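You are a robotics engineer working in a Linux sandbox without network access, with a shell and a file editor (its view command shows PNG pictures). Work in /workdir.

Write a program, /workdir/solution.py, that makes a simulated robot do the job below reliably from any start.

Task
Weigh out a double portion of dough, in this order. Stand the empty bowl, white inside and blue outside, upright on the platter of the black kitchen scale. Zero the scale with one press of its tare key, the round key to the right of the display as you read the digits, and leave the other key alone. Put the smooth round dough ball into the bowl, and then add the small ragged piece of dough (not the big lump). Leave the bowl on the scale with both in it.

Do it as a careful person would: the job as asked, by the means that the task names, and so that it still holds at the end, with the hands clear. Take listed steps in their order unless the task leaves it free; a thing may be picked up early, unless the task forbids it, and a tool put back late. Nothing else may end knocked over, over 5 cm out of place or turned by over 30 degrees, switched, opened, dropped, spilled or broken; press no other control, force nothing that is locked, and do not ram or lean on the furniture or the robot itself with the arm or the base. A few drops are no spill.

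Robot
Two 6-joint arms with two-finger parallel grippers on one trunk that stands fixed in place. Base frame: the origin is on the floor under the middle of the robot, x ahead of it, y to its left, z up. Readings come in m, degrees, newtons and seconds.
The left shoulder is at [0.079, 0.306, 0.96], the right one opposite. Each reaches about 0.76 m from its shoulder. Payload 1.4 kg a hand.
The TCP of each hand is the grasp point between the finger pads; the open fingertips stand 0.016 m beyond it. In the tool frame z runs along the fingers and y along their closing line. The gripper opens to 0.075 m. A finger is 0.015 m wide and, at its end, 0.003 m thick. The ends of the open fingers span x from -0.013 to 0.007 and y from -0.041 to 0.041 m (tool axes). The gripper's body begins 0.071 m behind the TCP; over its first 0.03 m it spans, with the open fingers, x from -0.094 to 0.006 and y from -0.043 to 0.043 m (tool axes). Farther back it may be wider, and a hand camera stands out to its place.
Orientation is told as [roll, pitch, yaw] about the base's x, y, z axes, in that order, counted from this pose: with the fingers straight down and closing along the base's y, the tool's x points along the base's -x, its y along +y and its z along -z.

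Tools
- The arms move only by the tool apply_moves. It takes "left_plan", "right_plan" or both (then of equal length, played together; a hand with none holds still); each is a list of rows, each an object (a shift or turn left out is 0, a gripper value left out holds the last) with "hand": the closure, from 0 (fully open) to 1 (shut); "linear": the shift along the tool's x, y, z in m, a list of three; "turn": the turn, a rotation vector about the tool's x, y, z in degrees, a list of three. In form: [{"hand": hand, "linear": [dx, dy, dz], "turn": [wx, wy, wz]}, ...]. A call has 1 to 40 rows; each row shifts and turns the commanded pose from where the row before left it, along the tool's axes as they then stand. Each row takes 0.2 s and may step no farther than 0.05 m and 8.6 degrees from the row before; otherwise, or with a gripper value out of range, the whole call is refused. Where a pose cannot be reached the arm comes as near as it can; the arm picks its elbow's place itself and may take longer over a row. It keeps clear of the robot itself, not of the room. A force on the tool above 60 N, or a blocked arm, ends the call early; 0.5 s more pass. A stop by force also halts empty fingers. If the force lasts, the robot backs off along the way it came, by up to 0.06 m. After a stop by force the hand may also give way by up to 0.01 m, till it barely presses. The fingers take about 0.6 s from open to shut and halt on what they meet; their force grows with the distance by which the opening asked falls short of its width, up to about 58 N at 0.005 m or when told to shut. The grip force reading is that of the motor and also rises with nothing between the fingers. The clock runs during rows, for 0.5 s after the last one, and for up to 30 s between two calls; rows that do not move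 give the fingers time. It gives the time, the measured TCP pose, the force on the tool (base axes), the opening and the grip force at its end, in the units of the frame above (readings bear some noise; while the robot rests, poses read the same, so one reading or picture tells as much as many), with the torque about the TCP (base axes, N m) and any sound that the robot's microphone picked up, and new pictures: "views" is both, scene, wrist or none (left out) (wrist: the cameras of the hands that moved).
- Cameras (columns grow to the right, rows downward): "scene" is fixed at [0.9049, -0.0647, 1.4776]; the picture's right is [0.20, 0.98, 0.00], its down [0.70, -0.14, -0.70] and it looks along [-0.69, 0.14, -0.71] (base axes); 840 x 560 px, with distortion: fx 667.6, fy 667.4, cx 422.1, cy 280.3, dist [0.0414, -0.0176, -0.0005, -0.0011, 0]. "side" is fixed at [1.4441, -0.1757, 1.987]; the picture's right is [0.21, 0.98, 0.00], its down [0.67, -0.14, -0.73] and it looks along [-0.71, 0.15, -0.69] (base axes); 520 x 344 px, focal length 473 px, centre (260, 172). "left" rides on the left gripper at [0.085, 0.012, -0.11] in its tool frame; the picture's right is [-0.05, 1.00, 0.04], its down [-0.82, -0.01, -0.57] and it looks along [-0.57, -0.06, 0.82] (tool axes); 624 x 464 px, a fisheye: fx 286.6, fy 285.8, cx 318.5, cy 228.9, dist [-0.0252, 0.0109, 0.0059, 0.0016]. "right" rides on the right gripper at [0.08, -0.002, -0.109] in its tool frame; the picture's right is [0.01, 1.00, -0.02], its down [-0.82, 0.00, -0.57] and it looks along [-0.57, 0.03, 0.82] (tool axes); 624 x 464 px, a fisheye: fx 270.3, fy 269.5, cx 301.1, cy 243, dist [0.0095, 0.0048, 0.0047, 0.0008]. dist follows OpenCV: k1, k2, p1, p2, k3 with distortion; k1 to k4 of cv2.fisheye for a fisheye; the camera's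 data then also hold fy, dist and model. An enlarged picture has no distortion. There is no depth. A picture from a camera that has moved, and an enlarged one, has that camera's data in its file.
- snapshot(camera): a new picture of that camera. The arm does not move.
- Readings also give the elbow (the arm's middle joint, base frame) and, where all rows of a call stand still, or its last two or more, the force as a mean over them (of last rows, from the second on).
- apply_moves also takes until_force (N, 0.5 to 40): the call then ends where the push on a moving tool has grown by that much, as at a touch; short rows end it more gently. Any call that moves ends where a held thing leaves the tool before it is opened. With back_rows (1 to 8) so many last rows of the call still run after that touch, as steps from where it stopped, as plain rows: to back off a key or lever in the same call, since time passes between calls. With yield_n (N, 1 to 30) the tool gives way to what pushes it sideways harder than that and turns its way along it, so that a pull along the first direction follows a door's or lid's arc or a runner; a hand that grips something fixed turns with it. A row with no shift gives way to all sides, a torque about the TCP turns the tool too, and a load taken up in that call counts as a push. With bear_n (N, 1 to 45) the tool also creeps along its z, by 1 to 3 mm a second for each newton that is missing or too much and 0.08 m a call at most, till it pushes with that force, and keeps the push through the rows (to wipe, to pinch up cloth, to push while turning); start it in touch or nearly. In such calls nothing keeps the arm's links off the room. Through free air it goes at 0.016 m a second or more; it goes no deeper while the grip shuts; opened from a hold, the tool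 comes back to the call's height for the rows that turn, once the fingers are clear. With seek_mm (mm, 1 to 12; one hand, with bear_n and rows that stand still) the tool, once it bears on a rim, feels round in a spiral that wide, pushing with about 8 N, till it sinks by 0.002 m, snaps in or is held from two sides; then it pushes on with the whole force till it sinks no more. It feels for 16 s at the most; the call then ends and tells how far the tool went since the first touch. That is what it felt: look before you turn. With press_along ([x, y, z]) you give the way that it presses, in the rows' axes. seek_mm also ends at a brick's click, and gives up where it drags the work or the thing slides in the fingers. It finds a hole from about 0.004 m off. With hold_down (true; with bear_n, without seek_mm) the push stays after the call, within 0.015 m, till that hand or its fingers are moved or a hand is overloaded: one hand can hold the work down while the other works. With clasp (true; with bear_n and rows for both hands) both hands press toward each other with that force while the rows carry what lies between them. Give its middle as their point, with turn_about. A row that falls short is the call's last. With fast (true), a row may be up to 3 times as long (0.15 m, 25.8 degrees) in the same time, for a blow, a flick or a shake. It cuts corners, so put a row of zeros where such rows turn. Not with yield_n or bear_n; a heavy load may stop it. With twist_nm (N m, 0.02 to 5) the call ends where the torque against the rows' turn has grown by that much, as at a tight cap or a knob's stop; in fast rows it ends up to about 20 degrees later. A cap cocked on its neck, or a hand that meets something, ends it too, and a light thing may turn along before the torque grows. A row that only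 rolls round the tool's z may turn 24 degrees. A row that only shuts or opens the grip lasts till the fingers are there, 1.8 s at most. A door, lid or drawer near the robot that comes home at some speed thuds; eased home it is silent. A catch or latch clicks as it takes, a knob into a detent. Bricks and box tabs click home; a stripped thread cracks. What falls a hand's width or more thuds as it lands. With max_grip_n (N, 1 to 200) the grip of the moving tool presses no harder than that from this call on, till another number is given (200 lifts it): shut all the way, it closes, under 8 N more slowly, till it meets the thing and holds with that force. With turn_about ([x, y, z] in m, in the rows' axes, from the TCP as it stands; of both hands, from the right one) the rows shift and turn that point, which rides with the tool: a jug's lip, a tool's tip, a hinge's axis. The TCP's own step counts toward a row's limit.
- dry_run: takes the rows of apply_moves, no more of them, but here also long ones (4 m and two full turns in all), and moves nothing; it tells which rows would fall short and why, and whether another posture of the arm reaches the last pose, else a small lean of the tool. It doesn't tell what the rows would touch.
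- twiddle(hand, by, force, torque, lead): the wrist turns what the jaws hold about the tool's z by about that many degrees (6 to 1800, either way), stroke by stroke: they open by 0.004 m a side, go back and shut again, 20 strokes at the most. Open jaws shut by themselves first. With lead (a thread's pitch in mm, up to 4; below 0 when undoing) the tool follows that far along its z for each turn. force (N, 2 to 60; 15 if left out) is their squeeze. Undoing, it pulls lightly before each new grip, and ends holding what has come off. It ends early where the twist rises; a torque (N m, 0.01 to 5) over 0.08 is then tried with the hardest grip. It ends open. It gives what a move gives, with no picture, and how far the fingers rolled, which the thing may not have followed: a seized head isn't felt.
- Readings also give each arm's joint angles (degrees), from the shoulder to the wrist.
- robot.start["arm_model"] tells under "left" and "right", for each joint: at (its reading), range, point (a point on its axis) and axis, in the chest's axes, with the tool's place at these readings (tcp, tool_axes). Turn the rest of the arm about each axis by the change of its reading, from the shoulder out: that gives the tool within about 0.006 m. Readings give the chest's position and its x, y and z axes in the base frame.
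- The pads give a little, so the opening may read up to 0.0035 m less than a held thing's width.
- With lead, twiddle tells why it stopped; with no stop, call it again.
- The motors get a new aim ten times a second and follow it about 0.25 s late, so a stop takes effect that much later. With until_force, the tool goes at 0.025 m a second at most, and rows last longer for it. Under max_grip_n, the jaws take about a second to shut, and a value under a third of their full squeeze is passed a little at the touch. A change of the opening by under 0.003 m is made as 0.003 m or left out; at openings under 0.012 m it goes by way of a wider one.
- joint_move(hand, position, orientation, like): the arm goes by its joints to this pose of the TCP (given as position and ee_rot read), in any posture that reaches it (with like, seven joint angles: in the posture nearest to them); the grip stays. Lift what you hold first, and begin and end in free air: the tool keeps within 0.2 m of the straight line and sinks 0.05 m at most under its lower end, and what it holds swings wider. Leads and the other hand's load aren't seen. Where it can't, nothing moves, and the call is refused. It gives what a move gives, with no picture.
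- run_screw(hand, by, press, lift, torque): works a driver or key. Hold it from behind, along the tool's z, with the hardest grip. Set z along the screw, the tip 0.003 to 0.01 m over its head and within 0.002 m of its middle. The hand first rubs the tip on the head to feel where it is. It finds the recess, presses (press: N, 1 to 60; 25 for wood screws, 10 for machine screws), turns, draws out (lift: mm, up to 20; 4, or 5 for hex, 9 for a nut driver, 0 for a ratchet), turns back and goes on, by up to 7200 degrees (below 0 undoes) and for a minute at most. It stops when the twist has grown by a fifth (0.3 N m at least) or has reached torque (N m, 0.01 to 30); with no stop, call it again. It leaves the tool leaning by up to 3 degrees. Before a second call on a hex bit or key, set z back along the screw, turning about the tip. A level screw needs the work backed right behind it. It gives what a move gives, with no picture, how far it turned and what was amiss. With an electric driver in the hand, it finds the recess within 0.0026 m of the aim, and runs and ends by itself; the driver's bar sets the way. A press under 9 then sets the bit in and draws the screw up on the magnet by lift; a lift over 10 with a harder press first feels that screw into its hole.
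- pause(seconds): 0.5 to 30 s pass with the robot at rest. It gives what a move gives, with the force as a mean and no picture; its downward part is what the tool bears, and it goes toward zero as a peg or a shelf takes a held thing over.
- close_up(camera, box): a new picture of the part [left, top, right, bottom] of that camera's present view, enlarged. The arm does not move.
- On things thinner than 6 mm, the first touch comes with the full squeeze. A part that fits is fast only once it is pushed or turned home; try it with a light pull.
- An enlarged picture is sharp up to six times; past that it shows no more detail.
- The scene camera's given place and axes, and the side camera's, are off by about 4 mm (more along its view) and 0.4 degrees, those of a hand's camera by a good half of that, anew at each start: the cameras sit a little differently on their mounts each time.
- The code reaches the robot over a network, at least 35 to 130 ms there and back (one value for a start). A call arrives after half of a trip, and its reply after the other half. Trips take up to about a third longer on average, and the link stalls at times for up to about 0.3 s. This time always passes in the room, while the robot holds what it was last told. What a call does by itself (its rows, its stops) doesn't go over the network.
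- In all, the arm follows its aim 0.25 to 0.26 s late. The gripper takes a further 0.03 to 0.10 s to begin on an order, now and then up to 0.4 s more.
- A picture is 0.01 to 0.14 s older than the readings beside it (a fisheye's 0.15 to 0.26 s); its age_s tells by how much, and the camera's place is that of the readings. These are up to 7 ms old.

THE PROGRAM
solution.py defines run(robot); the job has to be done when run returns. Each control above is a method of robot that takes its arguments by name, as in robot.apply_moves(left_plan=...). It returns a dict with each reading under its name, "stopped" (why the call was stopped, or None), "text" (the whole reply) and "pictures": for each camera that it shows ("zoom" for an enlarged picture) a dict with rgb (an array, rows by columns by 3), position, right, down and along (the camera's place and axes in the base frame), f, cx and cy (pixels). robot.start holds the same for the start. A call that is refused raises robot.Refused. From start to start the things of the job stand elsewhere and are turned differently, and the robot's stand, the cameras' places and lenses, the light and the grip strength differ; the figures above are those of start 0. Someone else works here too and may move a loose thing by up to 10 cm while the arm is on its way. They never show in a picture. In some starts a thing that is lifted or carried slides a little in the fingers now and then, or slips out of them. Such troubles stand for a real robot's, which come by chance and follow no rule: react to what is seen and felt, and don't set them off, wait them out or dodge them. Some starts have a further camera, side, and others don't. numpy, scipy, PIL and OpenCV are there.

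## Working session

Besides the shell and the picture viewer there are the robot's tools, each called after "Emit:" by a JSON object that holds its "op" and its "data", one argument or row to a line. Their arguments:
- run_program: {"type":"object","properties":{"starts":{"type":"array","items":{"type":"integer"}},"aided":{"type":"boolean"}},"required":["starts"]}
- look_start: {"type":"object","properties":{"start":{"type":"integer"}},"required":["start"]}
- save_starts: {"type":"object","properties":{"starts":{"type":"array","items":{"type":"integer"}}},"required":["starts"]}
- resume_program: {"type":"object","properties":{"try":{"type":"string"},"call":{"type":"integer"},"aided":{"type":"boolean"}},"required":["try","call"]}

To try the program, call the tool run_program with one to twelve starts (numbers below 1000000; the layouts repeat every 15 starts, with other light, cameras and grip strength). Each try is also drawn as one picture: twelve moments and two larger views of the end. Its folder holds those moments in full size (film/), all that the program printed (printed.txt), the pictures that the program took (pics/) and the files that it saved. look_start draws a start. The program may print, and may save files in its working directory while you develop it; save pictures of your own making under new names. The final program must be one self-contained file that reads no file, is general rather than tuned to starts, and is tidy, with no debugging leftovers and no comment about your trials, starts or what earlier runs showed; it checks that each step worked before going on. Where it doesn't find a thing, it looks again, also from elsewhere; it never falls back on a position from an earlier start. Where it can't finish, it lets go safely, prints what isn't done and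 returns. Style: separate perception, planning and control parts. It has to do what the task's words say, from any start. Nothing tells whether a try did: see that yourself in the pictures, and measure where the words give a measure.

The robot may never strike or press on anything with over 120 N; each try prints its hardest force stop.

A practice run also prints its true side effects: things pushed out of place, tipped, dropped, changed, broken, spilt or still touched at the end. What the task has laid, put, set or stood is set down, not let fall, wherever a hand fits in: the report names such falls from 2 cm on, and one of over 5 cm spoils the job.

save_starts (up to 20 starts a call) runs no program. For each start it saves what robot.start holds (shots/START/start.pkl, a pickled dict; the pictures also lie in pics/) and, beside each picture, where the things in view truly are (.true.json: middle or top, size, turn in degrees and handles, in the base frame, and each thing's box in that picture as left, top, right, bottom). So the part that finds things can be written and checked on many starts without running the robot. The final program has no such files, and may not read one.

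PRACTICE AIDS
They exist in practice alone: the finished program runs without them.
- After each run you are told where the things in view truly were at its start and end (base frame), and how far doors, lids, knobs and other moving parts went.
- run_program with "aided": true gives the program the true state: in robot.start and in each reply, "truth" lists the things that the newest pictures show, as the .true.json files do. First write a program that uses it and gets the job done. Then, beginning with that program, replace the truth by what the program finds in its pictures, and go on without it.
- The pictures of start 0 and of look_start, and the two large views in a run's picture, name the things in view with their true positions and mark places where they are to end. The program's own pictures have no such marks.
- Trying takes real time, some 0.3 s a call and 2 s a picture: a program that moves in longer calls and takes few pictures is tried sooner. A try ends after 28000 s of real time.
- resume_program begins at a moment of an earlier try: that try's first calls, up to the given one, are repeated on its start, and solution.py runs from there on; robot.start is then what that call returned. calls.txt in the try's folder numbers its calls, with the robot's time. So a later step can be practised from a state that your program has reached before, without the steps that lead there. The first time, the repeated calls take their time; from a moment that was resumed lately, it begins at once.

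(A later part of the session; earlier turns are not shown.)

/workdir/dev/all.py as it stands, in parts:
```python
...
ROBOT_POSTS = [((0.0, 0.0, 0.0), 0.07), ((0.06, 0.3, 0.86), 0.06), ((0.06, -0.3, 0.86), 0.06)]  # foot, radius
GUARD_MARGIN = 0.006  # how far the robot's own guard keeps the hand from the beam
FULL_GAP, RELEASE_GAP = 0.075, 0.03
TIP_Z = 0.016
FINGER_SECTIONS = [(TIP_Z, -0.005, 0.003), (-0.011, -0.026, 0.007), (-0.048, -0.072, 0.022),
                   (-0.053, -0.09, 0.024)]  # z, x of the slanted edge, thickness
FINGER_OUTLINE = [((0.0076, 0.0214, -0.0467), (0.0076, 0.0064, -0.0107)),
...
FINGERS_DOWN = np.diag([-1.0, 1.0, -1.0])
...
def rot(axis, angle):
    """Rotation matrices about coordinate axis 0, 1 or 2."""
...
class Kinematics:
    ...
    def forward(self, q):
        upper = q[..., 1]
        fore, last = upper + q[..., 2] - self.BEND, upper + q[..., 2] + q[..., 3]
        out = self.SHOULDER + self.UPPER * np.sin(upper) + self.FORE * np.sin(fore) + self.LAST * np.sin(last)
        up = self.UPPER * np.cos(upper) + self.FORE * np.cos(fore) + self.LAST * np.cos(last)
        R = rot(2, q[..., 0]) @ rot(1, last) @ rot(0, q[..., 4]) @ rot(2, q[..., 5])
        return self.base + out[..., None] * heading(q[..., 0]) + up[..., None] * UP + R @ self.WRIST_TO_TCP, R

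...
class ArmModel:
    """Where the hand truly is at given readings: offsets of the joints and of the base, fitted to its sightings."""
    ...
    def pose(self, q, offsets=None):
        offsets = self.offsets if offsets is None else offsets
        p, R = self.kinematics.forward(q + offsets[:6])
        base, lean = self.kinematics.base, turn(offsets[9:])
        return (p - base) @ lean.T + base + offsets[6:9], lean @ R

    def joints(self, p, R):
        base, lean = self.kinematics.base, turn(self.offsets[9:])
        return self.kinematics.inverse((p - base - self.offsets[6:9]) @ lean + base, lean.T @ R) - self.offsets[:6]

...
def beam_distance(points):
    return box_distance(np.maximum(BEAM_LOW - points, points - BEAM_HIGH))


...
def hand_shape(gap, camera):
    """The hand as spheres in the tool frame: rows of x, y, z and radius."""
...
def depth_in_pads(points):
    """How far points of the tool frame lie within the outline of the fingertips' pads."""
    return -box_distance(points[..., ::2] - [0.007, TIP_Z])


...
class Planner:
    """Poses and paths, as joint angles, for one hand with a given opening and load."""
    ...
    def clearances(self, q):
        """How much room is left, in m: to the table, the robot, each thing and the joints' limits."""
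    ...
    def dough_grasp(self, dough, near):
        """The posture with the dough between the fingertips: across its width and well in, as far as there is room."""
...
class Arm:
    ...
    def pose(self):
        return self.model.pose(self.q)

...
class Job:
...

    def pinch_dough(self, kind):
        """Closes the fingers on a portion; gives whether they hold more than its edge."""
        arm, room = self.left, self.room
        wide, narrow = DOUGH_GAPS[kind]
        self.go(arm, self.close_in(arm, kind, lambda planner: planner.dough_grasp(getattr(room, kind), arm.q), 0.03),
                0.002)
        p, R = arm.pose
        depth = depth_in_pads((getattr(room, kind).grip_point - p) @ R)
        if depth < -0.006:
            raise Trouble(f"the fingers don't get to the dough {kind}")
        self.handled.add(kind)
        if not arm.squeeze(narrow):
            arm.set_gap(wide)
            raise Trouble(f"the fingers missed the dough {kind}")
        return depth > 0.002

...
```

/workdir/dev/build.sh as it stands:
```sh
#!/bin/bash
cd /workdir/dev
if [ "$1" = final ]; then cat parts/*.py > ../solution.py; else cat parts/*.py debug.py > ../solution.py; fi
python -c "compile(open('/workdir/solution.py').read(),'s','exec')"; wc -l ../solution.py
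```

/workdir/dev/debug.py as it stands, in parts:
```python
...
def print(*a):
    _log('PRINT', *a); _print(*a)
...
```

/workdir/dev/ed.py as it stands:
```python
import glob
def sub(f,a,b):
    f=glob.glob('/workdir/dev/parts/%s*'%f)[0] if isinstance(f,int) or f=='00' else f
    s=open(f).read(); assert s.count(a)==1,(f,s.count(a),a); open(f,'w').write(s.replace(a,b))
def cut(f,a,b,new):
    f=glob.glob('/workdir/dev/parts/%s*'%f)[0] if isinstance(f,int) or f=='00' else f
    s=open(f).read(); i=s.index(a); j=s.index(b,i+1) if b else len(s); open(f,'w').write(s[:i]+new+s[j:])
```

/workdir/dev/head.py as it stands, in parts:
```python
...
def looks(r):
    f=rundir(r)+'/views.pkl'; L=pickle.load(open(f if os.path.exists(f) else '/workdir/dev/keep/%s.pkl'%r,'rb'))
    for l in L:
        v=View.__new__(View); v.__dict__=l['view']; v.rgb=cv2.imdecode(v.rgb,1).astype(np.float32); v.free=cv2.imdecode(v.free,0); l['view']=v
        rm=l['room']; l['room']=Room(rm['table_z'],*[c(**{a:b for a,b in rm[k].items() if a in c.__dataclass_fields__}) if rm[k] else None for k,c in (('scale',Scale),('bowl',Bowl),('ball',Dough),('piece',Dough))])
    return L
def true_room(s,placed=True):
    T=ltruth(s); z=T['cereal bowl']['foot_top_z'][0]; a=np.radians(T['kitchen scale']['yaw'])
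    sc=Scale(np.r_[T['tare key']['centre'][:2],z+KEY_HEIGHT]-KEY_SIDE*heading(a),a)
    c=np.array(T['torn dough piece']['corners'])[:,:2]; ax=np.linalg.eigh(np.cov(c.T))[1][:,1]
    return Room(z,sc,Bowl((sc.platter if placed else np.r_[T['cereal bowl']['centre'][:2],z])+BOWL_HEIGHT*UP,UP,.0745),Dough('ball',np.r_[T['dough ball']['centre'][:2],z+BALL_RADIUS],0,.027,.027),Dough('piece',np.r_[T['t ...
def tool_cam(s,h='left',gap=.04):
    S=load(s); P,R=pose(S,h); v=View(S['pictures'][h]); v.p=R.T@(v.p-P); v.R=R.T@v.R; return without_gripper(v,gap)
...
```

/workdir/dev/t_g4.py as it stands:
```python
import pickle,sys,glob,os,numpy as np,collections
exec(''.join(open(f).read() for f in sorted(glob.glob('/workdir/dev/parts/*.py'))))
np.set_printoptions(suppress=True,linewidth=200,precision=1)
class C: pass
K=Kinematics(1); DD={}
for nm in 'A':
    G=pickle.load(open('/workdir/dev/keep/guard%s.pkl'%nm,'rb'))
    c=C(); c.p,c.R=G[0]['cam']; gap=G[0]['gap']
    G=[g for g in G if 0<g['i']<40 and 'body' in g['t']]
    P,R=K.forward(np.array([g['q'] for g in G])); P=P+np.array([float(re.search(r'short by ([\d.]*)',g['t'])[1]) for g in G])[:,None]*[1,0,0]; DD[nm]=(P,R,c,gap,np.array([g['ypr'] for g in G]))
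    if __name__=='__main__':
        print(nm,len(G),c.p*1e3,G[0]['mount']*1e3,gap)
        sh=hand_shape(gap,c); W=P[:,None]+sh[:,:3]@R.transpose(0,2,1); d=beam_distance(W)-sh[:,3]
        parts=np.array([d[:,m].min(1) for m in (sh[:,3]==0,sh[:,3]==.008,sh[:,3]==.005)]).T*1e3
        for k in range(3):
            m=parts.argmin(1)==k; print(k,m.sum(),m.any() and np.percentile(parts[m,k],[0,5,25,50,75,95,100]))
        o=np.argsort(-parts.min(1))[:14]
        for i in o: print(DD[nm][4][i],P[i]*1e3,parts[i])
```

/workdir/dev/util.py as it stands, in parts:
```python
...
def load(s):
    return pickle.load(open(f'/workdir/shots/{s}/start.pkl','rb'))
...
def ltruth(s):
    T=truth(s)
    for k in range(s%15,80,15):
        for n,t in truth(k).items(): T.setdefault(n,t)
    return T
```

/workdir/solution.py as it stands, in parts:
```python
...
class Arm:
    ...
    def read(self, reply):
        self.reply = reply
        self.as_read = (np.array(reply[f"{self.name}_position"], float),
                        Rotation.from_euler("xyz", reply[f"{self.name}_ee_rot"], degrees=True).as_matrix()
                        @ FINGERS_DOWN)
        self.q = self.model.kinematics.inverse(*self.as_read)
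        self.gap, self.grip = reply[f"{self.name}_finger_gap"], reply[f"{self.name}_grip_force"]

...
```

```bash
cd /workdir/dev; cat > t_g7.py <<'E'
from t_g4 import *
import t_g4
G=[g for g in pickle.load(open('keep/guardA.pkl','rb'))]
P,R=K.forward(np.array([g['q'] for g in G])); P=P+[.002,0,0]
c=DD['A'][2]; gap=.0409
for extra in (None,(-.072,-.09,.024),(-.076,-.09,.022),(-.071,-.09,.022)):
    del FINGER_SECTIONS[4:]
    if extra: FINGER_SECTIONS.append(extra)
    sh=hand_shape(gap,c); d=beam_distance(P[:,None]+sh[:,:3]@R.transpose(0,2,1))-sh[:,3]
    parts=np.array([d[:,m].min(1) for m in (sh[:,3]==0,sh[:,3]==.008,sh[:,3]==.005)]).T*1e3
    print(extra,len(sh))
    for k in range(3):
        m=(parts-[6,6,2]).argmin(1)==k; print('  ',k,m.sum(),m.any() and np.percentile(parts[m,k],[0,5,25,50,75,95,100]))
E
python t_g7.py; cat head.py | head -40; cat t_reach.py | head -40
```

```text
None 231
   0 125 [ 0.7  1.7  3.5  5.3  7.9 10.9 12.5]
   1 93 [ 0.8  2.2  5.1  7.6  9.8 11.7 12.8]
   2 42 [-10.7  -6.5  -4.2  -1.    2.5   5.8   7.3]
(-0.072, -0.09, 0.024) 255
   0 201 [ 0.7  1.6  2.9  3.8  4.8  6.4 11.8]
   1 24 [0.8 1.  2.8 3.8 5.  7.  9. ]
   2 35 [-10.7  -6.6  -4.6  -1.5   0.8   5.9   7.3]
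(-0.076, -0.09, 0.022) 263
   0 211 [-0.2  1.7  2.9  3.8  4.7  6.2 10.8]
   1 14 [0.8 1.2 2.3 3.6 5.4 7.7 9. ]
   2 35 [-10.7  -6.6  -4.6  -1.5   1.1   5.9   7.3]
(-0.071, -0.09, 0.022) 255
   0 196 [ 0.7  1.8  3.2  4.1  5.2  6.4 10.5]
   1 27 [ 0.8  1.1  3.1  3.9  5.2  8.4 12.1]
   2 37 [-10.7  -6.6  -4.6  -1.4   0.9   5.9   7.3]
import glob,sys
exec(compile(''.join(open(f).read() for f in sorted(glob.glob('/workdir/dev/parts/*.py'))),'/workdir/dev/all.py','exec'))
open('/workdir/dev/all.py','w').write(''.join(open(f).read() for f in sorted(glob.glob('/workdir/dev/parts/*.py'))))
cv2.setNumThreads(1)
from core0 import pose, Kin
from util import *
np.set_printoptions(suppress=True,linewidth=200,precision=4)
def mask_hand(v,P,R,gap):
    for s in (-1,1):
        g=gap/2
        pts=np.array([[x,s*(g+t),z] for x,z,T in [(.007,.016,.003),(-.005,.016,.003),(.007,-.062,.028),(-.09,-.062,.028),(-.09,-.05,.028),(.007,-.05,.028)] for t in (0,T)])
        pts=np.concatenate([pts[:,None]*(1-t)+pts[None]*t for t in (0,.25,.5)]).reshape(-1,3)
        uv=v.project(P+pts@R.T); uv=uv[uv[:,0]>-5000]
        cv2.fillConvexPoly(v.free,cv2.convexHull(uv.astype(np.int32)),0)
    pts=np.array([[x,y,z] for x in (-.094,.006) for y in (-.06,.06) for z in (-.058,-.085,-.13)])
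    uv=v.project(P+pts@R.T); uv=uv[uv[:,0]>-5000]
    cv2.fillConvexPoly(v.free,cv2.convexHull(uv.astype(np.int32)),0)
    v.free=cv2.erode(v.free,disc(8))
SUR={**pickle.load(open('/workdir/dev/sur0.pkl','rb')),**pickle.load(open('/workdir/dev/sur1.pkl','rb'))}
def views(s):
    S=load(s); z,dr,p,R=SUR[s]
    a=View(S['pictures']['scene']); a.shift(dr[:6])
    v=View(S['pictures']['left']); mask_hand(v,*pose(S,'left'),.075); v.p,v.R=p,R
    return z,a,v
def rundir(r): return sorted(glob.glob(f'/workdir/runs/*_start{r}'))[-1] if isinstance(r,int) else '/workdir/runs/'+r
def looks(r):
    f=rundir(r)+'/views.pkl'; L=pickle.load(open(f if os.path.exists(f) else '/workdir/dev/keep/%s.pkl'%r,'rb'))
    for l in L:
        v=View.__new__(View); v.__dict__=l['view']; v.rgb=cv2.imdecode(v.rgb,1).astype(np.float32); v.free=cv2.imdecode(v.free,0); l['view']=v
        rm=l['room']; l['room']=Room(rm['table_z'],*[c(**{a:b for a,b in rm[k].items() if a in c.__dataclass_fields__}) if rm[k] else None for k,c in (('scale',Scale),('bowl',Bowl),('ball',Dough),('piece',Dough))])
    return L
def true_room(s,placed=True):
    T=ltruth(s); z=T['cereal bowl']['foot_top_z'][0]; a=np.radians(T['kitchen scale']['yaw'])
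    sc=Scale(np.r_[T['tare key']['centre'][:2],z+KEY_HEIGHT]-KEY_SIDE*heading(a),a)
    c=np.array(T['torn dough piece']['corners'])[:,:2]; ax=np.linalg.eigh(np.cov(c.T))[1][:,1]
    return Room(z,sc,Bowl((sc.platter if placed else np.r_[T['cereal bowl']['centre'][:2],z])+BOWL_HEIGHT*UP,UP,.0745),Dough('ball',np.r_[T['dough ball']['centre'][:2],z+BALL_RADIUS],0,.027,.027),Dough('piece',np.r_[T['torn dough piece']['centre'][:2],z+.009],np.arctan2(ax[1],ax[0]),.046,.028))
def tool_cam(s,h='left',gap=.04):
    S=load(s); P,R=pose(S,h); v=View(S['pictures'][h]); v.p=R.T@(v.p-P); v.R=R.T@v.R; return without_gripper(v,gap)
def all_looks(pat='0*'):
    for d in sorted(glob.glob('/workdir/runs/'+pat)):
from t_col import *
K=Kin('left'); rng=np.random.default_rng(0)
G=np.array(list(itertools.product(np.arange(-120,121,7.5),np.arange(-25,56,3.),np.arange(-45,46,5.))))
Rs=ori(G[:,0],G[:,1],G[:,2])
gap=.042
X=np.concatenate([v[::5] for v in parts(gap).values()]+[np.array([[x,y,.016] for x in (-.005,.007) for y in (-gap/2-.003,gap/2+.003)]),np.array([[-.135,0,-.137]])]).astype('f4')
for s in (0,14,3,12,11,6,7,13):
    T=truth(s); ball=np.array(T['dough ball']['centre']); zt=T['cereal bowl']['foot_top_z'][0]
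    for bt in ([0,0,.008],[.002,0,.012],[.005,0,.016]):
        P=ball-Rs@np.array(bt); q,m=K.ik(P,Rs)
        ok=(m>.05)&((P[:,2]+(Rs[:,2]@X.T).min(1))>zt+.001)
        i=np.where(ok)[0]
        d=np.concatenate([sd(P[j,None]+X@Rs[j].transpose(0,2,1)).min(1) for j in np.array_split(i,20)])
        o=np.argsort(-d)[:3]
        print(s,ball,bt,[(round(d[k]*1e3),G[i[k]].tolist()) for k in o])
```

```bash
cd /workdir/dev; nproc; cat > t_g8.py <<'E'
import head
from head import *
from multiprocessing import Pool
def setm(new,margin=.005):
    del FINGER_SECTIONS[4:]
    if new: FINGER_SECTIONS.append((-.071,-.09,.022))
    head.GUARD_MARGIN=margin if new else .006
def one(d):
    try: L=looks(d)
    except Exception as e: return ''
    L=[l for l in L if l['step']=='pinch_dough']
    if not L: return ''
    l=L[0]; cam=tool_cam(0); cam.p,cam.R=l['cam']; m=ArmModel(1); m.offsets=l['offsets']; room=l['room']; s='%s L%d'%(d,int(d.split('start')[1])%15)
    for new in (0,1):
        setm(new); pl=Planner(m,cam,room,np.array([.3,-.4,1]),.041)
        try: q=pl.dough_grasp(room.ball,l['q'])
        except NoRoom: s+=' | NOROOM'; continue
        p,R=m.pose(q); setm(1); sh=hand_shape(.041,cam); sh=sh[sh[:,0]<.02]; P,RR=m.kinematics.forward(q)
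        back=next(b for b in np.arange(0,.03,.0005) if (beam_distance(P+[b,0,0]+sh[:,:3]@RR.T)-sh[:,3]).min()>.0045)
        s+=' | ypr %s depth %.1f back %.1f -> %.1f'%(Rotation.from_matrix(R@FINGERS_DOWN).as_euler('ZYX',degrees=True).round().astype(int).tolist(),depth_in_pads((room.ball.grip_point-p)@R)*1e3,back*1e3,depth_in_pads((room.ball.grip_point-p-[back,0,0])@R)*1e3)
    return s
D=sorted({os.path.basename(d).replace('.pkl','') for d in glob.glob('/workdir/runs/0[34]*')+glob.glob('keep/029_start*')})
D=[d for d in D if int(d.split('start')[1])%15 in (3,6,7,14) and d[:3] not in ('043','044')]
if __name__=='__main__':
    for s in sorted(Pool(4).map(one,D),key=lambda s:s.split(' ')[1] if s else ''):
        if s: print(s)
E
time python t_g8.py
```

```text
2
029_start29 L14 | ypr [32, 32, 5] depth 4.0 back 0.0 -> 4.0 | ypr [32, 31, 4] depth 4.2 back 0.0 -> 4.2
029_start44 L14 | ypr [45, 32, 5] depth 5.8 back 0.0 -> 5.8 | ypr [34, 31, 7] depth 4.8 back 0.0 -> 4.8
029_start59 L14 | ypr [35, 35, 16] depth 2.4 back 10.0 -> -3.7 | ypr [19, 38, 8] depth 3.6 back 0.0 -> 3.6
029_start74 L14 | ypr [18, 39, 8] depth 1.6 back 0.0 -> 1.6 | ypr [19, 39, 8] depth 2.1 back 0.0 -> 2.1
036_start74 L14 | ypr [44, 32, 4] depth 4.5 back 0.0 -> 4.5 | ypr [35, 31, 4] depth 4.0 back 0.0 -> 4.0
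039_start89 L14 | ypr [45, 28, 5] depth 6.3 back 0.0 -> 6.3 | ypr [33, 28, 6] depth 5.8 back 0.0 -> 5.8
040_start3014 L14 | ypr [34, 35, 15] depth 2.3 back 8.5 -> -2.9 | ypr [22, 37, 11] depth 3.3 back 0.0 -> 3.3
042_start3014 L14 | ypr [43, 33, 6] depth 4.6 back 0.0 -> 4.6 | ypr [30, 32, 6] depth 4.2 back 0.0 -> 4.2
042_start4019 L14 | ypr [34, 35, 16] depth 2.9 back 9.0 -> -2.6 | ypr [19, 37, 10] depth 3.6 back 0.0 -> 3.6
029_start48 L3 | ypr [89, 38, 0] depth 4.0 back 0.0 -> 4.0 | ypr [91, 39, 0] depth 4.0 back 0.0 -> 4.0
034_start63 L3 | ypr [88, 39, 0] depth 6.3 back 0.0 -> 6.3 | ypr [89, 39, 0] depth 6.5 back 0.0 -> 6.5
036_start63 L3 | ypr [86, 38, 0] depth 6.6 back 0.0 -> 6.6 | ypr [88, 38, -1] depth 6.0 back 0.0 -> 6.0
036_start78 L3 | ypr [89, 39, 0] depth 5.7 back 0.0 -> 5.7 | ypr [90, 38, 0] depth 6.0 back 0.0 -> 6.0
039_start93 L3 | ypr [87, 39, 0] depth 6.7 back 0.0 -> 6.7 | ypr [88, 37, 0] depth 5.0 back 0.0 -> 5.0
040_start3003 L3 | ypr [88, 38, 0] depth 7.0 back 0.0 -> 7.0 | ypr [89, 39, 0] depth 6.6 back 0.0 -> 6.6
042_start4008 L3 | ypr [90, 39, 0] depth 4.5 back 0.0 -> 4.5 | ypr [90, 39, 0] depth 4.5 back 0.0 -> 4.5
030_start36 L6 | ypr [18, 31, 3] depth 5.4 back 0.0 -> 5.4 | ypr [16, 31, 3] depth 6.3 back 0.0 -> 6.3
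031_start51 L6 | ypr [19, 31, 5] depth 4.6 back 0.0 -> 4.6 | ypr [18, 31, 4] depth 4.6 back 0.0 -> 4.6
036_start66 L6 | ypr [16, 30, 3] depth 5.9 back 0.0 -> 5.9 | ypr [15, 30, 1] depth 6.9 back 0.0 -> 6.9
039_start81 L6 | ypr [14, 30, 2] depth 7.0 back 0.0 -> 7.0 | ypr [16, 30, 2] depth 6.1 back 0.0 -> 6.1
040_start3006 L6 | ypr [16, 31, 1] depth 5.7 back 0.0 -> 5.7 | ypr [15, 31, 1] depth 5.9 back 0.0 -> 5.9
042_start4011 L6 | ypr [17, 31, 4] depth 5.4 back 0.0 -> 5.4 | ypr [17, 31, 3] depth 5.3 back 0.0 -> 5.3
029_start22 L7 | ypr [42, 30, 0] depth 4.1 back 3.5 -> 2.8 | ypr [32, 30, 1] depth 4.1 back 0.0 -> 4.1
030_start37 L7 | ypr [44, 31, 1] depth 4.1 back 4.0 -> 2.6 | ypr [48, 35, 11] depth 4.0 back 0.0 -> 4.0
031_start52 L7 | ypr [40, 29, 1] depth 6.0 back 0.0 -> 6.0 | ypr [28, 27, 1] depth 5.3 back 0.0 -> 5.3
036_start67 L7 | ypr [39, 29, 0] depth 4.4 back 0.0 -> 4.4 | ypr [25, 27, 0] depth 4.1 back 0.0 -> 4.1
039_start82 L7 | ypr [44, 30, 2] depth 5.5 back 0.5 -> 5.3 | ypr [29, 30, 2] depth 4.1 back 0.0 -> 4.1
040_start3007 L7 | ypr [42, 30, 1] depth 5.2 back 0.0 -> 5.2 | ypr [30, 29, 0] depth 4.4 back 0.0 -> 4.4
042_start4012 L7 | ypr [24, 26, 0] depth 7.0 back 0.0 -> 7.0 | ypr [24, 28, 2] depth 7.1 back 0.0 -> 7.1
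real	0m22.412s
user	0m42.867s
sys	0m0.915s
```

```bash
cd /workdir/dev; python - <<'E'
from ed import *
sub('00',"(-0.053, -0.09, 0.024)]  # z","(-0.053, -0.09, 0.024), (-0.071, -0.09, 0.022)]  # z")
sub('00',"GUARD_MARGIN = 0.006","GUARD_MARGIN = 0.005")
E
./build.sh; df -h /workdir | tail -1
```

```text
1919 ../solution.py
/dev/vda        252G  7.3G   74G   9% /
```

Emit:
{"op": "run_program", "data": {
  "starts": [4019,4034,4049,4064,4027,4042,4023,4038,4026],
  "aided": true
}}

```text
start 4019: the program ran to its end; ended at 206 s after 163 calls; force stops 0; side effects: none; picture: runs/045_start4019/film.png
truly, at the start (base frame, m): cereal bowl middle [0.435, -0.041, 0.747], turned -70.0 degrees; scale platter top [0.33, 0.13, 0.74], turned -154.0 degrees; tare key middle [0.243, 0.203, 0.734], slid to -0.0 (shut 0.0, open 0.002); dough ball middle [0.136, 0.281, 0.725]; torn dough piece middle [0.215, 0.342, 0.72]; power key middle [0.328, 0.244, 0.734], slid to -0.0 (shut 0.0, open 0.002); kitchen scale middle [0.317, 0.157, 0.727], turned -154.0 degrees; dough lump middle [0.39, 0.561, 0.739]; dough tray middle [0.416, 0.542, 0.721], turned 130.0 degrees
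truly, at the end (base frame, m): cereal bowl middle [0.331, 0.131, 0.774], turned -63.0 degrees; scale platter top [0.33, 0.13, 0.74], turned -154.0 degrees; tare key middle [0.243, 0.203, 0.734], slid to -0.0 (shut 0.0, open 0.002); dough ball middle [0.343, 0.134, 0.761]; torn dough piece middle [0.315, 0.112, 0.761]; power key middle [0.328, 0.244, 0.734], slid to -0.0 (shut 0.0, open 0.002); dough lump middle [0.39, 0.561, 0.739]; dough tray middle [0.416, 0.542, 0.721], turned 130.0 degrees; kitchen scale middle [0.317, 0.157, 0.727], turned -154.0 degrees
truly, parts that move: tare key slides from 0 (shut) to 2 (open) mm: -0 at the start, -0 to 1.5 on the way, -0 at the end; power key slides from 0 (shut) to 2 (open) mm: -0 at the start, -0 to -0 on the way, -0 at the end
Done: the bowl stands on the zeroed scale with both portions of dough in it.

start 4034: the program ran to its end; ended at 214 s after 163 calls; force stops 0; side effects: none; picture: runs/045_start4034/film.png
truly, at the start (base frame, m): cereal bowl middle [0.435, -0.041, 0.747], turned -70.0 degrees; scale platter top [0.33, 0.13, 0.74], turned -154.0 degrees; tare key middle [0.243, 0.203, 0.734], slid to -0.0 (shut 0.0, open 0.002); dough ball middle [0.136, 0.281, 0.725]; torn dough piece middle [0.215, 0.342, 0.72]; power key middle [0.328, 0.244, 0.734], slid to -0.0 (shut 0.0, open 0.002); dough lump middle [0.39, 0.561, 0.739]; dough tray middle [0.416, 0.542, 0.721], turned 130.0 degrees; kitchen scale middle [0.317, 0.157, 0.727], turned -154.0 degrees
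truly, at the end (base frame, m): cereal bowl middle [0.331, 0.126, 0.774], turned -33.0 degrees; scale platter top [0.331, 0.131, 0.74], turned -154.0 degrees; tare key middle [0.243, 0.203, 0.734], slid to -0.0 (shut 0.0, open 0.002); dough ball middle [0.347, 0.11, 0.761]; torn dough piece middle [0.313, 0.132, 0.759]; power key middle [0.328, 0.244, 0.734], slid to -0.0 (shut 0.0, open 0.002); dough lump middle [0.39, 0.561, 0.739]; dough tray middle [0.416, 0.542, 0.721], turned 130.0 degrees; kitchen scale middle [0.317, 0.158, 0.727], turned -154.0 degrees
truly, parts that move: tare key slides from 0 (shut) to 2 (open) mm: -0 at the start, -0 to 1.5 on the way, -0 at the end; power key slides from 0 (shut) to 2 (open) mm: -0 at the start, -0 to -0 on the way, -0 at the end
Done: the bowl stands on the zeroed scale with both portions of dough in it.

start 4049: the program ran to its end; ended at 203 s after 160 calls; force stops 0; side effects: none; picture: runs/045_start4049/film.png
truly, at the start (base frame, m): cereal bowl middle [0.435, -0.041, 0.747], turned -70.0 degrees; scale platter top [0.33, 0.13, 0.74], turned -154.0 degrees; tare key middle [0.243, 0.203, 0.734], slid to -0.0 (shut 0.0, open 0.002); dough ball middle [0.136, 0.281, 0.725]; torn dough piece middle [0.215, 0.342, 0.72]; power key middle [0.328, 0.244, 0.734], slid to -0.0 (shut 0.0, open 0.002); kitchen scale middle [0.317, 0.157, 0.727], turned -154.0 degrees; dough lump middle [0.39, 0.561, 0.739]; dough tray middle [0.416, 0.542, 0.721], turned 130.0 degrees
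truly, at the end (base frame, m): cereal bowl middle [0.334, 0.127, 0.774], turned -11.0 degrees; scale platter top [0.331, 0.13, 0.74], turned -154.0 degrees; tare key middle [0.243, 0.203, 0.734], slid to -0.0 (shut 0.0, open 0.002); dough ball middle [0.345, 0.129, 0.761]; torn dough piece middle [0.328, 0.098, 0.761]; power key middle [0.328, 0.244, 0.734], slid to -0.0 (shut 0.0, open 0.002); dough lump middle [0.39, 0.561, 0.739]; dough tray middle [0.416, 0.542, 0.721], turned 130.0 degrees; kitchen scale middle [0.317, 0.157, 0.727], turned -154.0 degrees
truly, parts that move: tare key slides from 0 (shut) to 2 (open) mm: -0 at the start, -0 to 1.5 on the way, -0 at the end; power key slides from 0 (shut) to 2 (open) mm: -0 at the start, -0 to -0 on the way, -0 at the end
Done: the bowl stands on the zeroed scale with both portions of dough in it.

start 4064: the program ran to its end; ended at 243 s after 203 calls; force stops 0; side effects: none; picture: runs/045_start4064/film.png
truly, at the start (base frame, m): cereal bowl middle [0.435, -0.041, 0.747], turned -70.0 degrees; scale platter top [0.33, 0.13, 0.74], turned -154.0 degrees; tare key middle [0.243, 0.203, 0.734], slid to -0.0 (shut 0.0, open 0.002); dough ball middle [0.136, 0.281, 0.725]; torn dough piece middle [0.215, 0.342, 0.72]; power key middle [0.328, 0.244, 0.734], slid to -0.0 (shut 0.0, open 0.002); dough lump middle [0.39, 0.561, 0.739]; dough tray middle [0.416, 0.542, 0.721], turned 130.0 degrees; kitchen scale middle [0.317, 0.157, 0.727], turned -154.0 degrees
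truly, at the end (base frame, m): cereal bowl middle [0.332, 0.132, 0.774], turned -83.0 degrees; scale platter top [0.33, 0.13, 0.74], turned -154.0 degrees; tare key middle [0.243, 0.203, 0.734], slid to -0.0 (shut 0.0, open 0.002); dough ball middle [0.352, 0.127, 0.762]; torn dough piece middle [0.316, 0.12, 0.758]; power key middle [0.328, 0.244, 0.734], slid to -0.0 (shut 0.0, open 0.002); dough lump middle [0.39, 0.561, 0.739]; dough tray middle [0.416, 0.542, 0.721], turned 130.0 degrees; kitchen scale middle [0.317, 0.157, 0.727], turned -154.0 degrees
truly, parts that move: tare key slides from 0 (shut) to 2 (open) mm: -0 at the start, -0 to 1.5 on the way, -0 at the end; power key slides from 0 (shut) to 2 (open) mm: -0 at the start, -0 to -0 on the way, -0 at the end
Done: the bowl stands on the zeroed scale with both portions of dough in it.

start 4027: the program ran to its end; ended at 249 s after 193 calls; force stops 0; side effects: none; picture: runs/045_start4027/film.png
truly, at the start (base frame, m): cereal bowl middle [0.564, -0.14, 0.749], turned 152.0 degrees; scale platter top [0.387, 0.107, 0.743], turned -129.0 degrees; tare key middle [0.277, 0.135, 0.736], slid to -0.0 (shut 0.0, open 0.002); dough ball middle [0.172, 0.234, 0.728]; torn dough piece middle [0.243, 0.303, 0.723]; power key middle [0.337, 0.208, 0.736], slid to -0.0 (shut 0.0, open 0.002); kitchen scale middle [0.364, 0.126, 0.729], turned -129.0 degrees
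truly, at the end (base frame, m): cereal bowl middle [0.387, 0.107, 0.777], turned 178.0 degrees; scale platter top [0.387, 0.107, 0.743], turned -129.0 degrees; tare key middle [0.277, 0.135, 0.736], slid to -0.0 (shut 0.0, open 0.002); dough ball middle [0.376, 0.083, 0.764]; torn dough piece middle [0.406, 0.117, 0.764]; power key middle [0.337, 0.208, 0.736], slid to -0.0 (shut 0.0, open 0.002); dough lump middle [0.393, 0.54, 0.741]; dough tray middle [0.422, 0.524, 0.724], turned 137.0 degrees; kitchen scale middle [0.364, 0.126, 0.729], turned -129.0 degrees
truly, parts that move: tare key slides from 0 (shut) to 2 (open) mm: -0 at the start, -0 to 1.5 on the way, -0 at the end; power key slides from 0 (shut) to 2 (open) mm: -0 at the start, -0 to -0 on the way, -0 at the end
Done: the bowl stands on the zeroed scale with both portions of dough in it.

start 4042: the program ran to its end; ended at 220 s after 172 calls; force stops 0; side effects: none; picture: runs/045_start4042/film.png
truly, at the start (base frame, m): cereal bowl middle [0.564, -0.14, 0.749], turned 152.0 degrees; scale platter top [0.387, 0.107, 0.743], turned -129.0 degrees; tare key middle [0.277, 0.135, 0.736], slid to -0.0 (shut 0.0, open 0.002); dough ball middle [0.172, 0.234, 0.728]; torn dough piece middle [0.243, 0.303, 0.723]; power key middle [0.337, 0.208, 0.736], slid to -0.0 (shut 0.0, open 0.002); kitchen scale middle [0.364, 0.126, 0.729], turned -129.0 degrees; dough lump middle [0.393, 0.54, 0.741]; dough tray middle [0.422, 0.524, 0.724], turned 137.0 degrees
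truly, at the end (base frame, m): cereal bowl middle [0.39, 0.106, 0.777], turned -178.0 degrees; scale platter top [0.387, 0.107, 0.743], turned -129.0 degrees; tare key middle [0.277, 0.135, 0.736], slid to -0.0 (shut 0.0, open 0.002); dough ball middle [0.396, 0.097, 0.764]; torn dough piece middle [0.389, 0.131, 0.763]; dough lump middle [0.393, 0.54, 0.741]; power key middle [0.337, 0.208, 0.736], slid to -0.0 (shut 0.0, open 0.002); dough tray middle [0.422, 0.524, 0.724], turned 137.0 degrees; kitchen scale middle [0.364, 0.126, 0.729], turned -129.0 degrees
truly, parts that move: tare key slides from 0 (shut) to 2 (open) mm: -0 at the start, -0 to 1.5 on the way, -0 at the end; power key slides from 0 (shut) to 2 (open) mm: -0 at the start, -0 to -0 on the way, -0 at the end
Done: the bowl stands on the zeroed scale with both portions of dough in it.

start 4023: the program ran to its end; ended at 232 s after 160 calls; force stops 0; side effects: none; picture: runs/045_start4023/film.png
truly, at the start (base frame, m): cereal bowl middle [0.556, 0.033, 0.763], turned 46.0 degrees; scale platter top [0.351, 0.244, 0.757], turned -129.0 degrees; tare key middle [0.241, 0.273, 0.75], slid to -0.0 (shut 0.0, open 0.002); dough ball middle [0.142, 0.404, 0.741]; torn dough piece middle [0.222, 0.462, 0.737]; power key middle [0.301, 0.346, 0.75], slid to -0.0 (shut 0.0, open 0.002); kitchen scale middle [0.328, 0.263, 0.743], turned -129.0 degrees; dough lump middle [0.405, 0.675, 0.755]; dough tray middle [0.43, 0.656, 0.737], turned 129.0 degrees
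truly, at the end (base frame, m): cereal bowl middle [0.352, 0.244, 0.791], turned 95.0 degrees; scale platter top [0.351, 0.244, 0.757], turned -129.0 degrees; tare key middle [0.241, 0.273, 0.75], slid to -0.0 (shut 0.0, open 0.002); dough ball middle [0.361, 0.245, 0.778]; torn dough piece middle [0.338, 0.22, 0.779]; power key middle [0.301, 0.346, 0.75], slid to -0.0 (shut 0.0, open 0.002); kitchen scale middle [0.328, 0.263, 0.743], turned -129.0 degrees; dough lump middle [0.405, 0.675, 0.755]; dough tray middle [0.43, 0.656, 0.737], turned 129.0 degrees
truly, parts that move: tare key slides from 0 (shut) to 2 (open) mm: -0 at the start, -0 to 1.5 on the way, -0 at the end; power key slides from 0 (shut) to 2 (open) mm: -0 at the start, -0 to -0 on the way, -0 at the end
Done: the bowl stands on the zeroed scale with both portions of dough in it.

start 4038: the program ran to its end; ended at 238 s after 171 calls; force stops 0; side effects: none; picture: runs/045_start4038/film.png
truly, at the start (base frame, m): cereal bowl middle [0.556, 0.033, 0.763], turned 46.0 degrees; scale platter top [0.351, 0.244, 0.757], turned -129.0 degrees; tare key middle [0.241, 0.273, 0.75], slid to -0.0 (shut 0.0, open 0.002); dough ball middle [0.142, 0.404, 0.741]; torn dough piece middle [0.222, 0.462, 0.737]; power key middle [0.301, 0.346, 0.75], slid to -0.0 (shut 0.0, open 0.002); kitchen scale middle [0.328, 0.263, 0.743], turned -129.0 degrees; dough lump middle [0.405, 0.675, 0.755]; dough tray middle [0.43, 0.656, 0.737], turned 129.0 degrees
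truly, at the end (base frame, m): cereal bowl middle [0.35, 0.245, 0.791], turned 95.0 degrees; scale platter top [0.351, 0.244, 0.757], turned -129.0 degrees; tare key middle [0.242, 0.273, 0.75], slid to -0.0 (shut 0.0, open 0.002); dough ball middle [0.36, 0.25, 0.778]; torn dough piece middle [0.347, 0.219, 0.777]; power key middle [0.301, 0.346, 0.75], slid to -0.0 (shut 0.0, open 0.002); kitchen scale middle [0.328, 0.263, 0.743], turned -129.0 degrees; dough lump middle [0.405, 0.675, 0.755]; dough tray middle [0.43, 0.656, 0.737], turned 129.0 degrees
truly, parts that move: tare key slides from 0 (shut) to 2 (open) mm: -0 at the start, -0 to 1.5 on the way, -0 at the end; power key slides from 0 (shut) to 2 (open) mm: -0 at the start, -0 to -0 on the way, -0 at the end
Done: the bowl stands on the zeroed scale with both portions of dough in it.

start 4026: the program ran to its end; ended at 218 s after 157 calls; force stops 0; side effects: none; picture: runs/045_start4026/film.png
truly, at the start (base frame, m): cereal bowl middle [0.522, -0.174, 0.752], turned 125.0 degrees; scale platter top [0.351, 0.112, 0.745], turned -130.0 degrees; tare key middle [0.242, 0.143, 0.739], slid to -0.0 (shut 0.0, open 0.002); dough ball middle [0.156, 0.272, 0.73]; torn dough piece middle [0.238, 0.328, 0.725]; power key middle [0.302, 0.215, 0.739], slid to -0.0 (shut 0.0, open 0.002); kitchen scale middle [0.328, 0.132, 0.732], turned -130.0 degrees
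truly, at the end (base frame, m): cereal bowl middle [0.35, 0.113, 0.779], turned 173.0 degrees; scale platter top [0.351, 0.112, 0.745], turned -130.0 degrees; tare key middle [0.242, 0.143, 0.739], slid to -0.0 (shut 0.0, open 0.002); dough ball middle [0.353, 0.105, 0.766]; torn dough piece middle [0.38, 0.108, 0.767]; power key middle [0.302, 0.215, 0.739], slid to -0.0 (shut 0.0, open 0.002); dough lump middle [0.425, 0.536, 0.744]; dough tray middle [0.451, 0.516, 0.726], turned 127.0 degrees; kitchen scale middle [0.328, 0.132, 0.732], turned -130.0 degrees
truly, parts that move: tare key slides from 0 (shut) to 2 (open) mm: -0 at the start, -0 to 1.5 on the way, -0 at the end; power key slides from 0 (shut) to 2 (open) mm: -0 at the start, -0 to -0 on the way, -0 at the end
Done: the bowl stands on the zeroed scale with both portions of dough in it.
```

```bash
cd /workdir/dev; rm -rf parts_bak5; cp -r parts parts_bak5; for d in ../runs/045*; do echo ${d##*/} DRY $(grep -c DRY $d/log.txt) depth $(grep " depth " $d/log.txt | awk '{print $4}' | tr '\n' ' ') draw $(grep -c "== draw_out" $d/log.txt) TEXT $(grep TEXT $d/log.txt | grep -v click | cut -c1-120| tr '\n' '|'); done; cat ../start0/pics/000_scene.true.json 2>/dev/null | head -5; python - <<'E'
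from head import *
T=ltruth(0)
for k in ('dough ball','torn dough piece','kitchen scale','cereal bowl','tare key','power key'): print(k,T[k]['centre'],T[k].get('size'),T[k].get('foot_top_z'),T[k].get('yaw'))
print(list(T))
E
```

```text
045_start4019 DRY 0 depth 4.3 8.0 draw 0 TEXT
045_start4023 DRY 0 depth 6.6 7.4 draw 0 TEXT
045_start4026 DRY 0 depth 4.9 6.7 draw 0 TEXT
045_start4027 DRY 0 depth 3.5 6.2 draw 0 TEXT
045_start4034 DRY 0 depth 2.9 8.3 draw 0 TEXT
045_start4038 DRY 0 depth 7.7 7.3 draw 0 TEXT
045_start4042 DRY 0 depth 5.7 5.2 draw 0 TEXT
045_start4049 DRY 0 depth 3.7 7.4 draw 0 TEXT
045_start4064 DRY 0 depth -0.2 3.0 6.4 draw 1 TEXT
dough ball [0.09, 0.335, 0.733] None None None
torn dough piece [0.171, 0.392, 0.728] None None None
kitchen scale [0.268, 0.201, 0.734] [0.16, 0.212, 0.028] [0.721, 0.748] -136.0
cereal bowl [0.435, -0.046, 0.754] [0.15, 0.148, 0.068] [0.72, 0.788] 123.0
tare key [0.183, 0.221, 0.741] None None None
power key [0.251, 0.286, 0.741] None None None
['cereal bowl', 'scale platter', 'tare key', 'dough ball', 'torn dough piece', 'power key', 'dough lump', 'kitchen scale', 'dough tray']
```

View /workdir/start0/pics/000_scene.png

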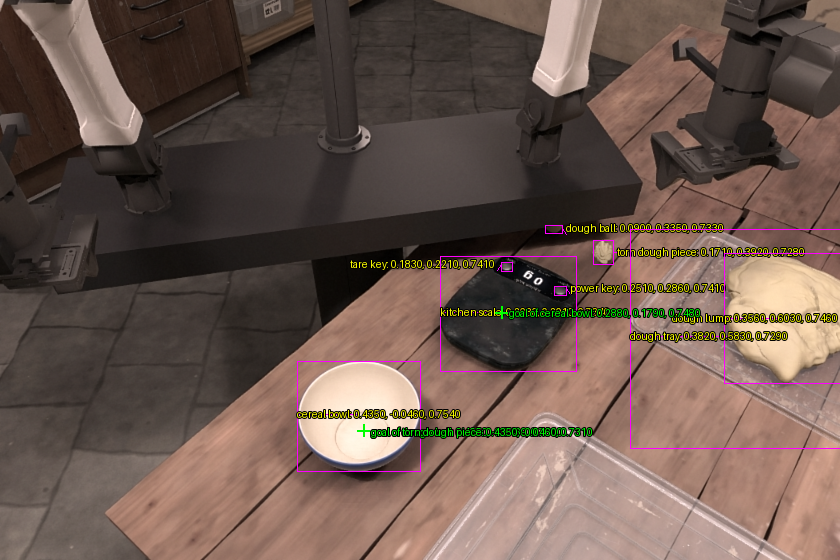

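```bash
cd /workdir/dev; cat t_l0.py; echo -----; cat t_l1.py; ls -lt *.py | head -40 | awk '{print $9}' | tr '\n' ' '; grep -l "Kinematics(-1)\|ArmModel(-1)\|Kin('right')\|side in" t_*.py
```

```text
from head import *
from scipy.optimize import differential_evolution as de
rm=true_room(0); print(rm.table_z,rm.ball.middle,rm.piece.middle,rm.scale.display); ball=rm.ball; cam=tool_cam(0); m=ArmModel(1)
for keep in (0,1):
  r=replace(rm,ball=None,piece=rm.piece if keep else None)
  for gap in (0,.03,.05,.075):
    pl=Planner(m,cam,r,np.array([.3,-.4,1]),gap)
    def f(X,show=False):
        az,th,roll,x,h,s=X
        R=rot(2,np.radians(az))@rot(1,np.radians(th))@FINGERS_DOWN@rot(2,np.radians(roll))
        tip=np.stack([0*s,np.sign(s)*gap/2,0*s+TIP_Z],-1)
        p=np.stack([x,0*x+ball.middle[1],r.table_z+h],-1)-(R@tip[...,None])[...,0]
        q=m.joints(p,R); c=pl.clearances(q)
        if show: print(keep,gap,X.round(3),np.degrees(q).round(),(c*1e3).round())
        return x+3*np.maximum(.001-c,0).sum(-1)
    for lo,hi in ((-120,-45),(-45,45),(45,120)):
        o=de(f,[(-80,80),(20,95),(lo,hi),(.05,.16),(.003,.018),(-1,1)],vectorized=True,updating='deferred',seed=0,maxiter=120,popsize=20,polish=False,tol=1e-4); f(o.x,True)
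-----
from head import *
rm=true_room(0); rm.piece.middle[0]+=.03; rm.scale.display[0]+=.03; rm.bowl.rim[0]+=.03
for d in sorted(glob.glob('/workdir/runs/039*')):
    l=looks(os.path.basename(d))[-1]; m=ArmModel(1); m.offsets=l['offsets']; cam=tool_cam(0); cam.p,cam.R=l['cam']; out=[]
    for x in (.11,.115,.12,.125,.13,.136):
        rm.ball.middle[0]=x; pl=Planner(m,cam,rm,np.array([.3,-.4,1]),.041)
        try: q=pl.dough_grasp(rm.ball,l['q']); p,R=m.pose(q); out.append('%5.1f'%(1e3*depth_in_pads((rm.ball.grip_point-p)@R)))
        except NoRoom: out.append('    -')
    print(d[-2:],*out)
all.py t_g8.py t_g7.py t_g6.py t_g4.py e10.py t_g5.py t_g3.py t_g2.py t_g.py t_stray5.py t_stray2.py t_stray4.py mkstray.py t_gd9.py t_l1.py t_l0.py good3.py t_in7.py debug.py t_77.py t_in6.py mkin.py t_th.py t_stray3.py t_stray.py t_in5.py t_in4.py t_in3.py t_rd2.py x2.py good2.py t_cl.py e9.py t_tr.py x1.py t_ct.py t_tn.py t_rd.py t_hold.py 
```

```bash
cd /workdir/dev; cat > t_l2.py <<'E'
from head import *
from scipy.optimize import differential_evolution as de
rm=true_room(0,placed=False); ball=rm.ball; cam=tool_cam(0,'right'); m=ArmModel(-1)
for keep in (0,1):
  r=replace(rm,ball=None,piece=rm.piece if keep else None,scale=rm.scale if keep else None)
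  for gap in (0,.04):
    pl=Planner(m,cam,r,np.array([.3,.7,1]),gap)
    def f(X,show=False):
        az,th,roll,x,h=X
        R=rot(2,np.radians(az))@rot(1,np.radians(th))@FINGERS_DOWN@rot(2,np.radians(roll))
        p=np.stack([x,0*x+ball.middle[1],r.table_z+h],-1)-R@[0,0,TIP_Z]
        q=m.joints(p,R); c=pl.clearances(q)
        if show: print(keep,gap,X.round(3),np.degrees(q).round(),(c*1e3).round())
        return x+3*np.maximum(.001-c,0).sum(-1)
    for lo,hi in ((-180,-45),(-45,45),(45,180)):
        o=de(f,[(-90,30),(20,95),(lo,hi),(.05,.16),(.003,.02)],vectorized=True,updating='deferred',seed=0,maxiter=120,popsize=25,polish=False,tol=1e-4); f(o.x,True)
E
time python t_l2.py; python t_l0.py | head -14
```

```text
0 0 [ -43.158   70.209 -113.705    0.086    0.006] [ 72.  96.  27.   7. -58.  31.] [  1.   3.  65. 231.  -5.   1.   2.]
0 0 [-49.567  46.687 -26.881   0.142   0.02 ] [ 69.  90.  27.  36. -40. 102.] [  1.   2.   8. 208.   1.   1.   1.]
0 0 [-29.173  82.884  90.001   0.059   0.02 ] [  75.   87.   63.  -32.  -74. -116.] [-11.   1.  65. 220.   1. -11.   1.]
0 0.04 [-49.578  70.901 -90.005   0.141   0.02 ] [ 67.  97.  27.   4. -58.  57.] [ -2.   2.  74. 187.   1.   1.   1.]
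0 0.04 [-52.179  43.617 -29.889   0.148   0.02 ] [ 69.  89.  27.  38. -36. 100.] [  1.   2.   4. 213.   1.   1.   1.]
0 0.04 [-29.149  82.892  90.006   0.059   0.02 ] [  75.   87.   63.  -32.  -74. -116.] [-15.   1.  65. 220.   1. -15.   1.]
1 0 [-42.578  66.921 -90.008   0.057   0.003] [ 75.  96.  27.   9. -55.  53.] [  0.  -0.  60.   7.  29. 246.  25.   1. -11.   0.   1.]
1 0 [-56.272  37.115 -24.99    0.16    0.02 ] [ 70.  87.  27.  42. -29. 107.] [ 16.   5.   1.  -2.   1. 223.  43.  -8.   1.  20.   1.]
1 0 [-37.733  76.714  92.09    0.074   0.02 ] [  75.   79.   74.  -32.  -63. -116.] [ -0.  -7.  57.   0.  20. 213.  64.  -6. -24.  -0.   1.]
1 0.04 [-40.176  73.093 -92.781   0.05    0.014] [ 75.  98.  27.   1. -60.  55.] [ -9.  -3.  57.   7.  24. 247.  22.   1. -16.  -9.   1.]
1 0.04 [-59.47   37.664 -39.306   0.16    0.02 ] [ 70.  87.  27.  40. -28.  97.] [  9.   2.  -6.  -7.   9. 226.  29. -13.   1.  15.   1.]
1 0.04 [-37.732  76.717  92.085   0.074   0.02 ] [  75.   79.   74.  -32.  -63. -116.] [ -7.  -7.  57.   0.  20. 213.  64.  -6. -24.  -7.   1.]
0.72 [0.09   0.335  0.7325] [0.171 0.392 0.729] [0.2168 0.2536 0.742 ]
0 0 [ -2.917  65.394 -94.203   0.102   0.018  -0.628] [ 19.  58. 126.  59. -20. -85.] [ 1.  6. 69. 29. 44.  4. 23.  1. 18. 71.]
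0 0 [14.018 43.655 -0.002  0.117  0.013  0.075] [ 19.  49. 132.  43.  -4.   4.] [  1.   5.  19.   7.  25.  85.   1.   1.   1. 108.]
0 0 [ 14.8    66.674 101.237   0.104   0.018   0.926] [  9.  59. 126.  62.   5.  99.] [ 1.  6. 72.  1. 18. 46.  3.  1. 16. 46.]
0 0.03 [ -8.063  65.376 -79.718   0.136   0.015  -0.224] [ 13.  60. 118.  66. -19. -70.] [ 1.  6. 76.  9. 21.  1.  3.  1.  7. 54.]
0 0.03 [ 7.707 43.675  0.364  0.118  0.013 -0.762] [ 18.  49. 132.  42.  -7.   8.] [  1.   5.  26.   7.  25.  84.   1.   1.   1. 108.]
0 0.03 [ 21.168  68.556 106.789   0.13    0.007   0.59 ] [ 14.  60. 120.  68.   7. 104.] [ 1.  6. 75.  7.  5. 42.  1.  1.  9. 32.]
0 0.05 [ -7.573  24.312 -45.011   0.157   0.018   0.214] [  9.  31. 141.  31.  -7. -30.] [ 1.  6. 22.  1. 13. 35.  5.  1. 32. 84.]
0 0.05 [ 4.866 43.683  0.336  0.116  0.014 -0.085] [ 19.  48. 132.  42. -10.  11.] [  1.   5.  32.   7.  25.  87.   1.   1.   1. 108.]
0 0.05 [40.311 47.947 45.006  0.139  0.015  0.188] [ 22.  48. 128.  51.  13.  33.] [ 1.  2. 58. 18. 14. 44. 12.  1.  1. 94.]
0 0.075 [  38.742   79.883 -115.702    0.158    0.018   -0.455] [  37.   65.  110.   85.    2. -116.] [ 1.  6. 67. 43. 63. 75. 37.  1.  6.  1.]
0 0.075 [ 4.743 43.683  0.02   0.118  0.013 -0.303] [ 22.  49. 131.  42. -12.  13.] [  1.   5.  41.   7.  25.  94.   1.   1.   1. 111.]
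0 0.075 [56.064 47.823 45.001  0.136  0.018  0.154] [ 30.  44. 131.  50.  19.  27.] [ 4.  2. 37. 34. 35. 49. 28.  1.  4. 97.]
1 0 [ -2.932  65.398 -94.212   0.102   0.018   0.825] [ 19.  58. 126.  59. -20. -85.] [ 1.  6. 69. 29. 44.  4. 11. 23.  1. 18. 71.]
real	0m30.995s
user	0m28.575s
sys	0m2.527s
```

```bash
cd /workdir/dev; ./build.sh final; cp ../solution.py good4.py; awk 'length>120' ../solution.py; python - <<'E'
import ast,re,collections
s=open('/workdir/solution.py').read(); t=ast.parse(s)
words=collections.Counter(re.findall(r'[A-Za-z_]\w*',s))
defs=set()
for n in ast.walk(t):
    if isinstance(n,(ast.FunctionDef,ast.ClassDef)): defs.add(n.name)
    elif isinstance(n,ast.Name) and isinstance(n.ctx,ast.Store): defs.add(n.id)
    elif isinstance(n,ast.alias): defs.add(n.asname or n.name)
    elif isinstance(n,ast.Attribute) and isinstance(n.ctx,ast.Store): defs.add(n.attr)
print('once:',[d for d in defs if words[d]<2])
for f in ast.walk(t):
    if isinstance(f,ast.FunctionDef):
        st={n.id for n in ast.walk(f) if isinstance(n,ast.Name) and isinstance(n.ctx,ast.Store)}|{a.arg for a in f.args.args}
        ld={n.id for n in ast.walk(f) if isinstance(n,ast.Name) and isinstance(n.ctx,ast.Load)}
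        u=st-ld-{'_','self'}
        if u: print(f.name,u)
E
grep -n -i "open(\|pickle\|truth\|trial\|debug\|\bstart [0-9]\|layout\|todo\|print(" ../solution.py
```

```text
1835 ../solution.py
once: ['BOWL_FOOT']
put_dough {'kind'}
1813:                print(f"Trouble: {trouble}.")
1832:            print("Not done: " + "; ".join(name for name, _ in steps[done:]) + ".")
1835:    print("Done: the bowl stands on the zeroed scale with both portions of dough in it.")
```

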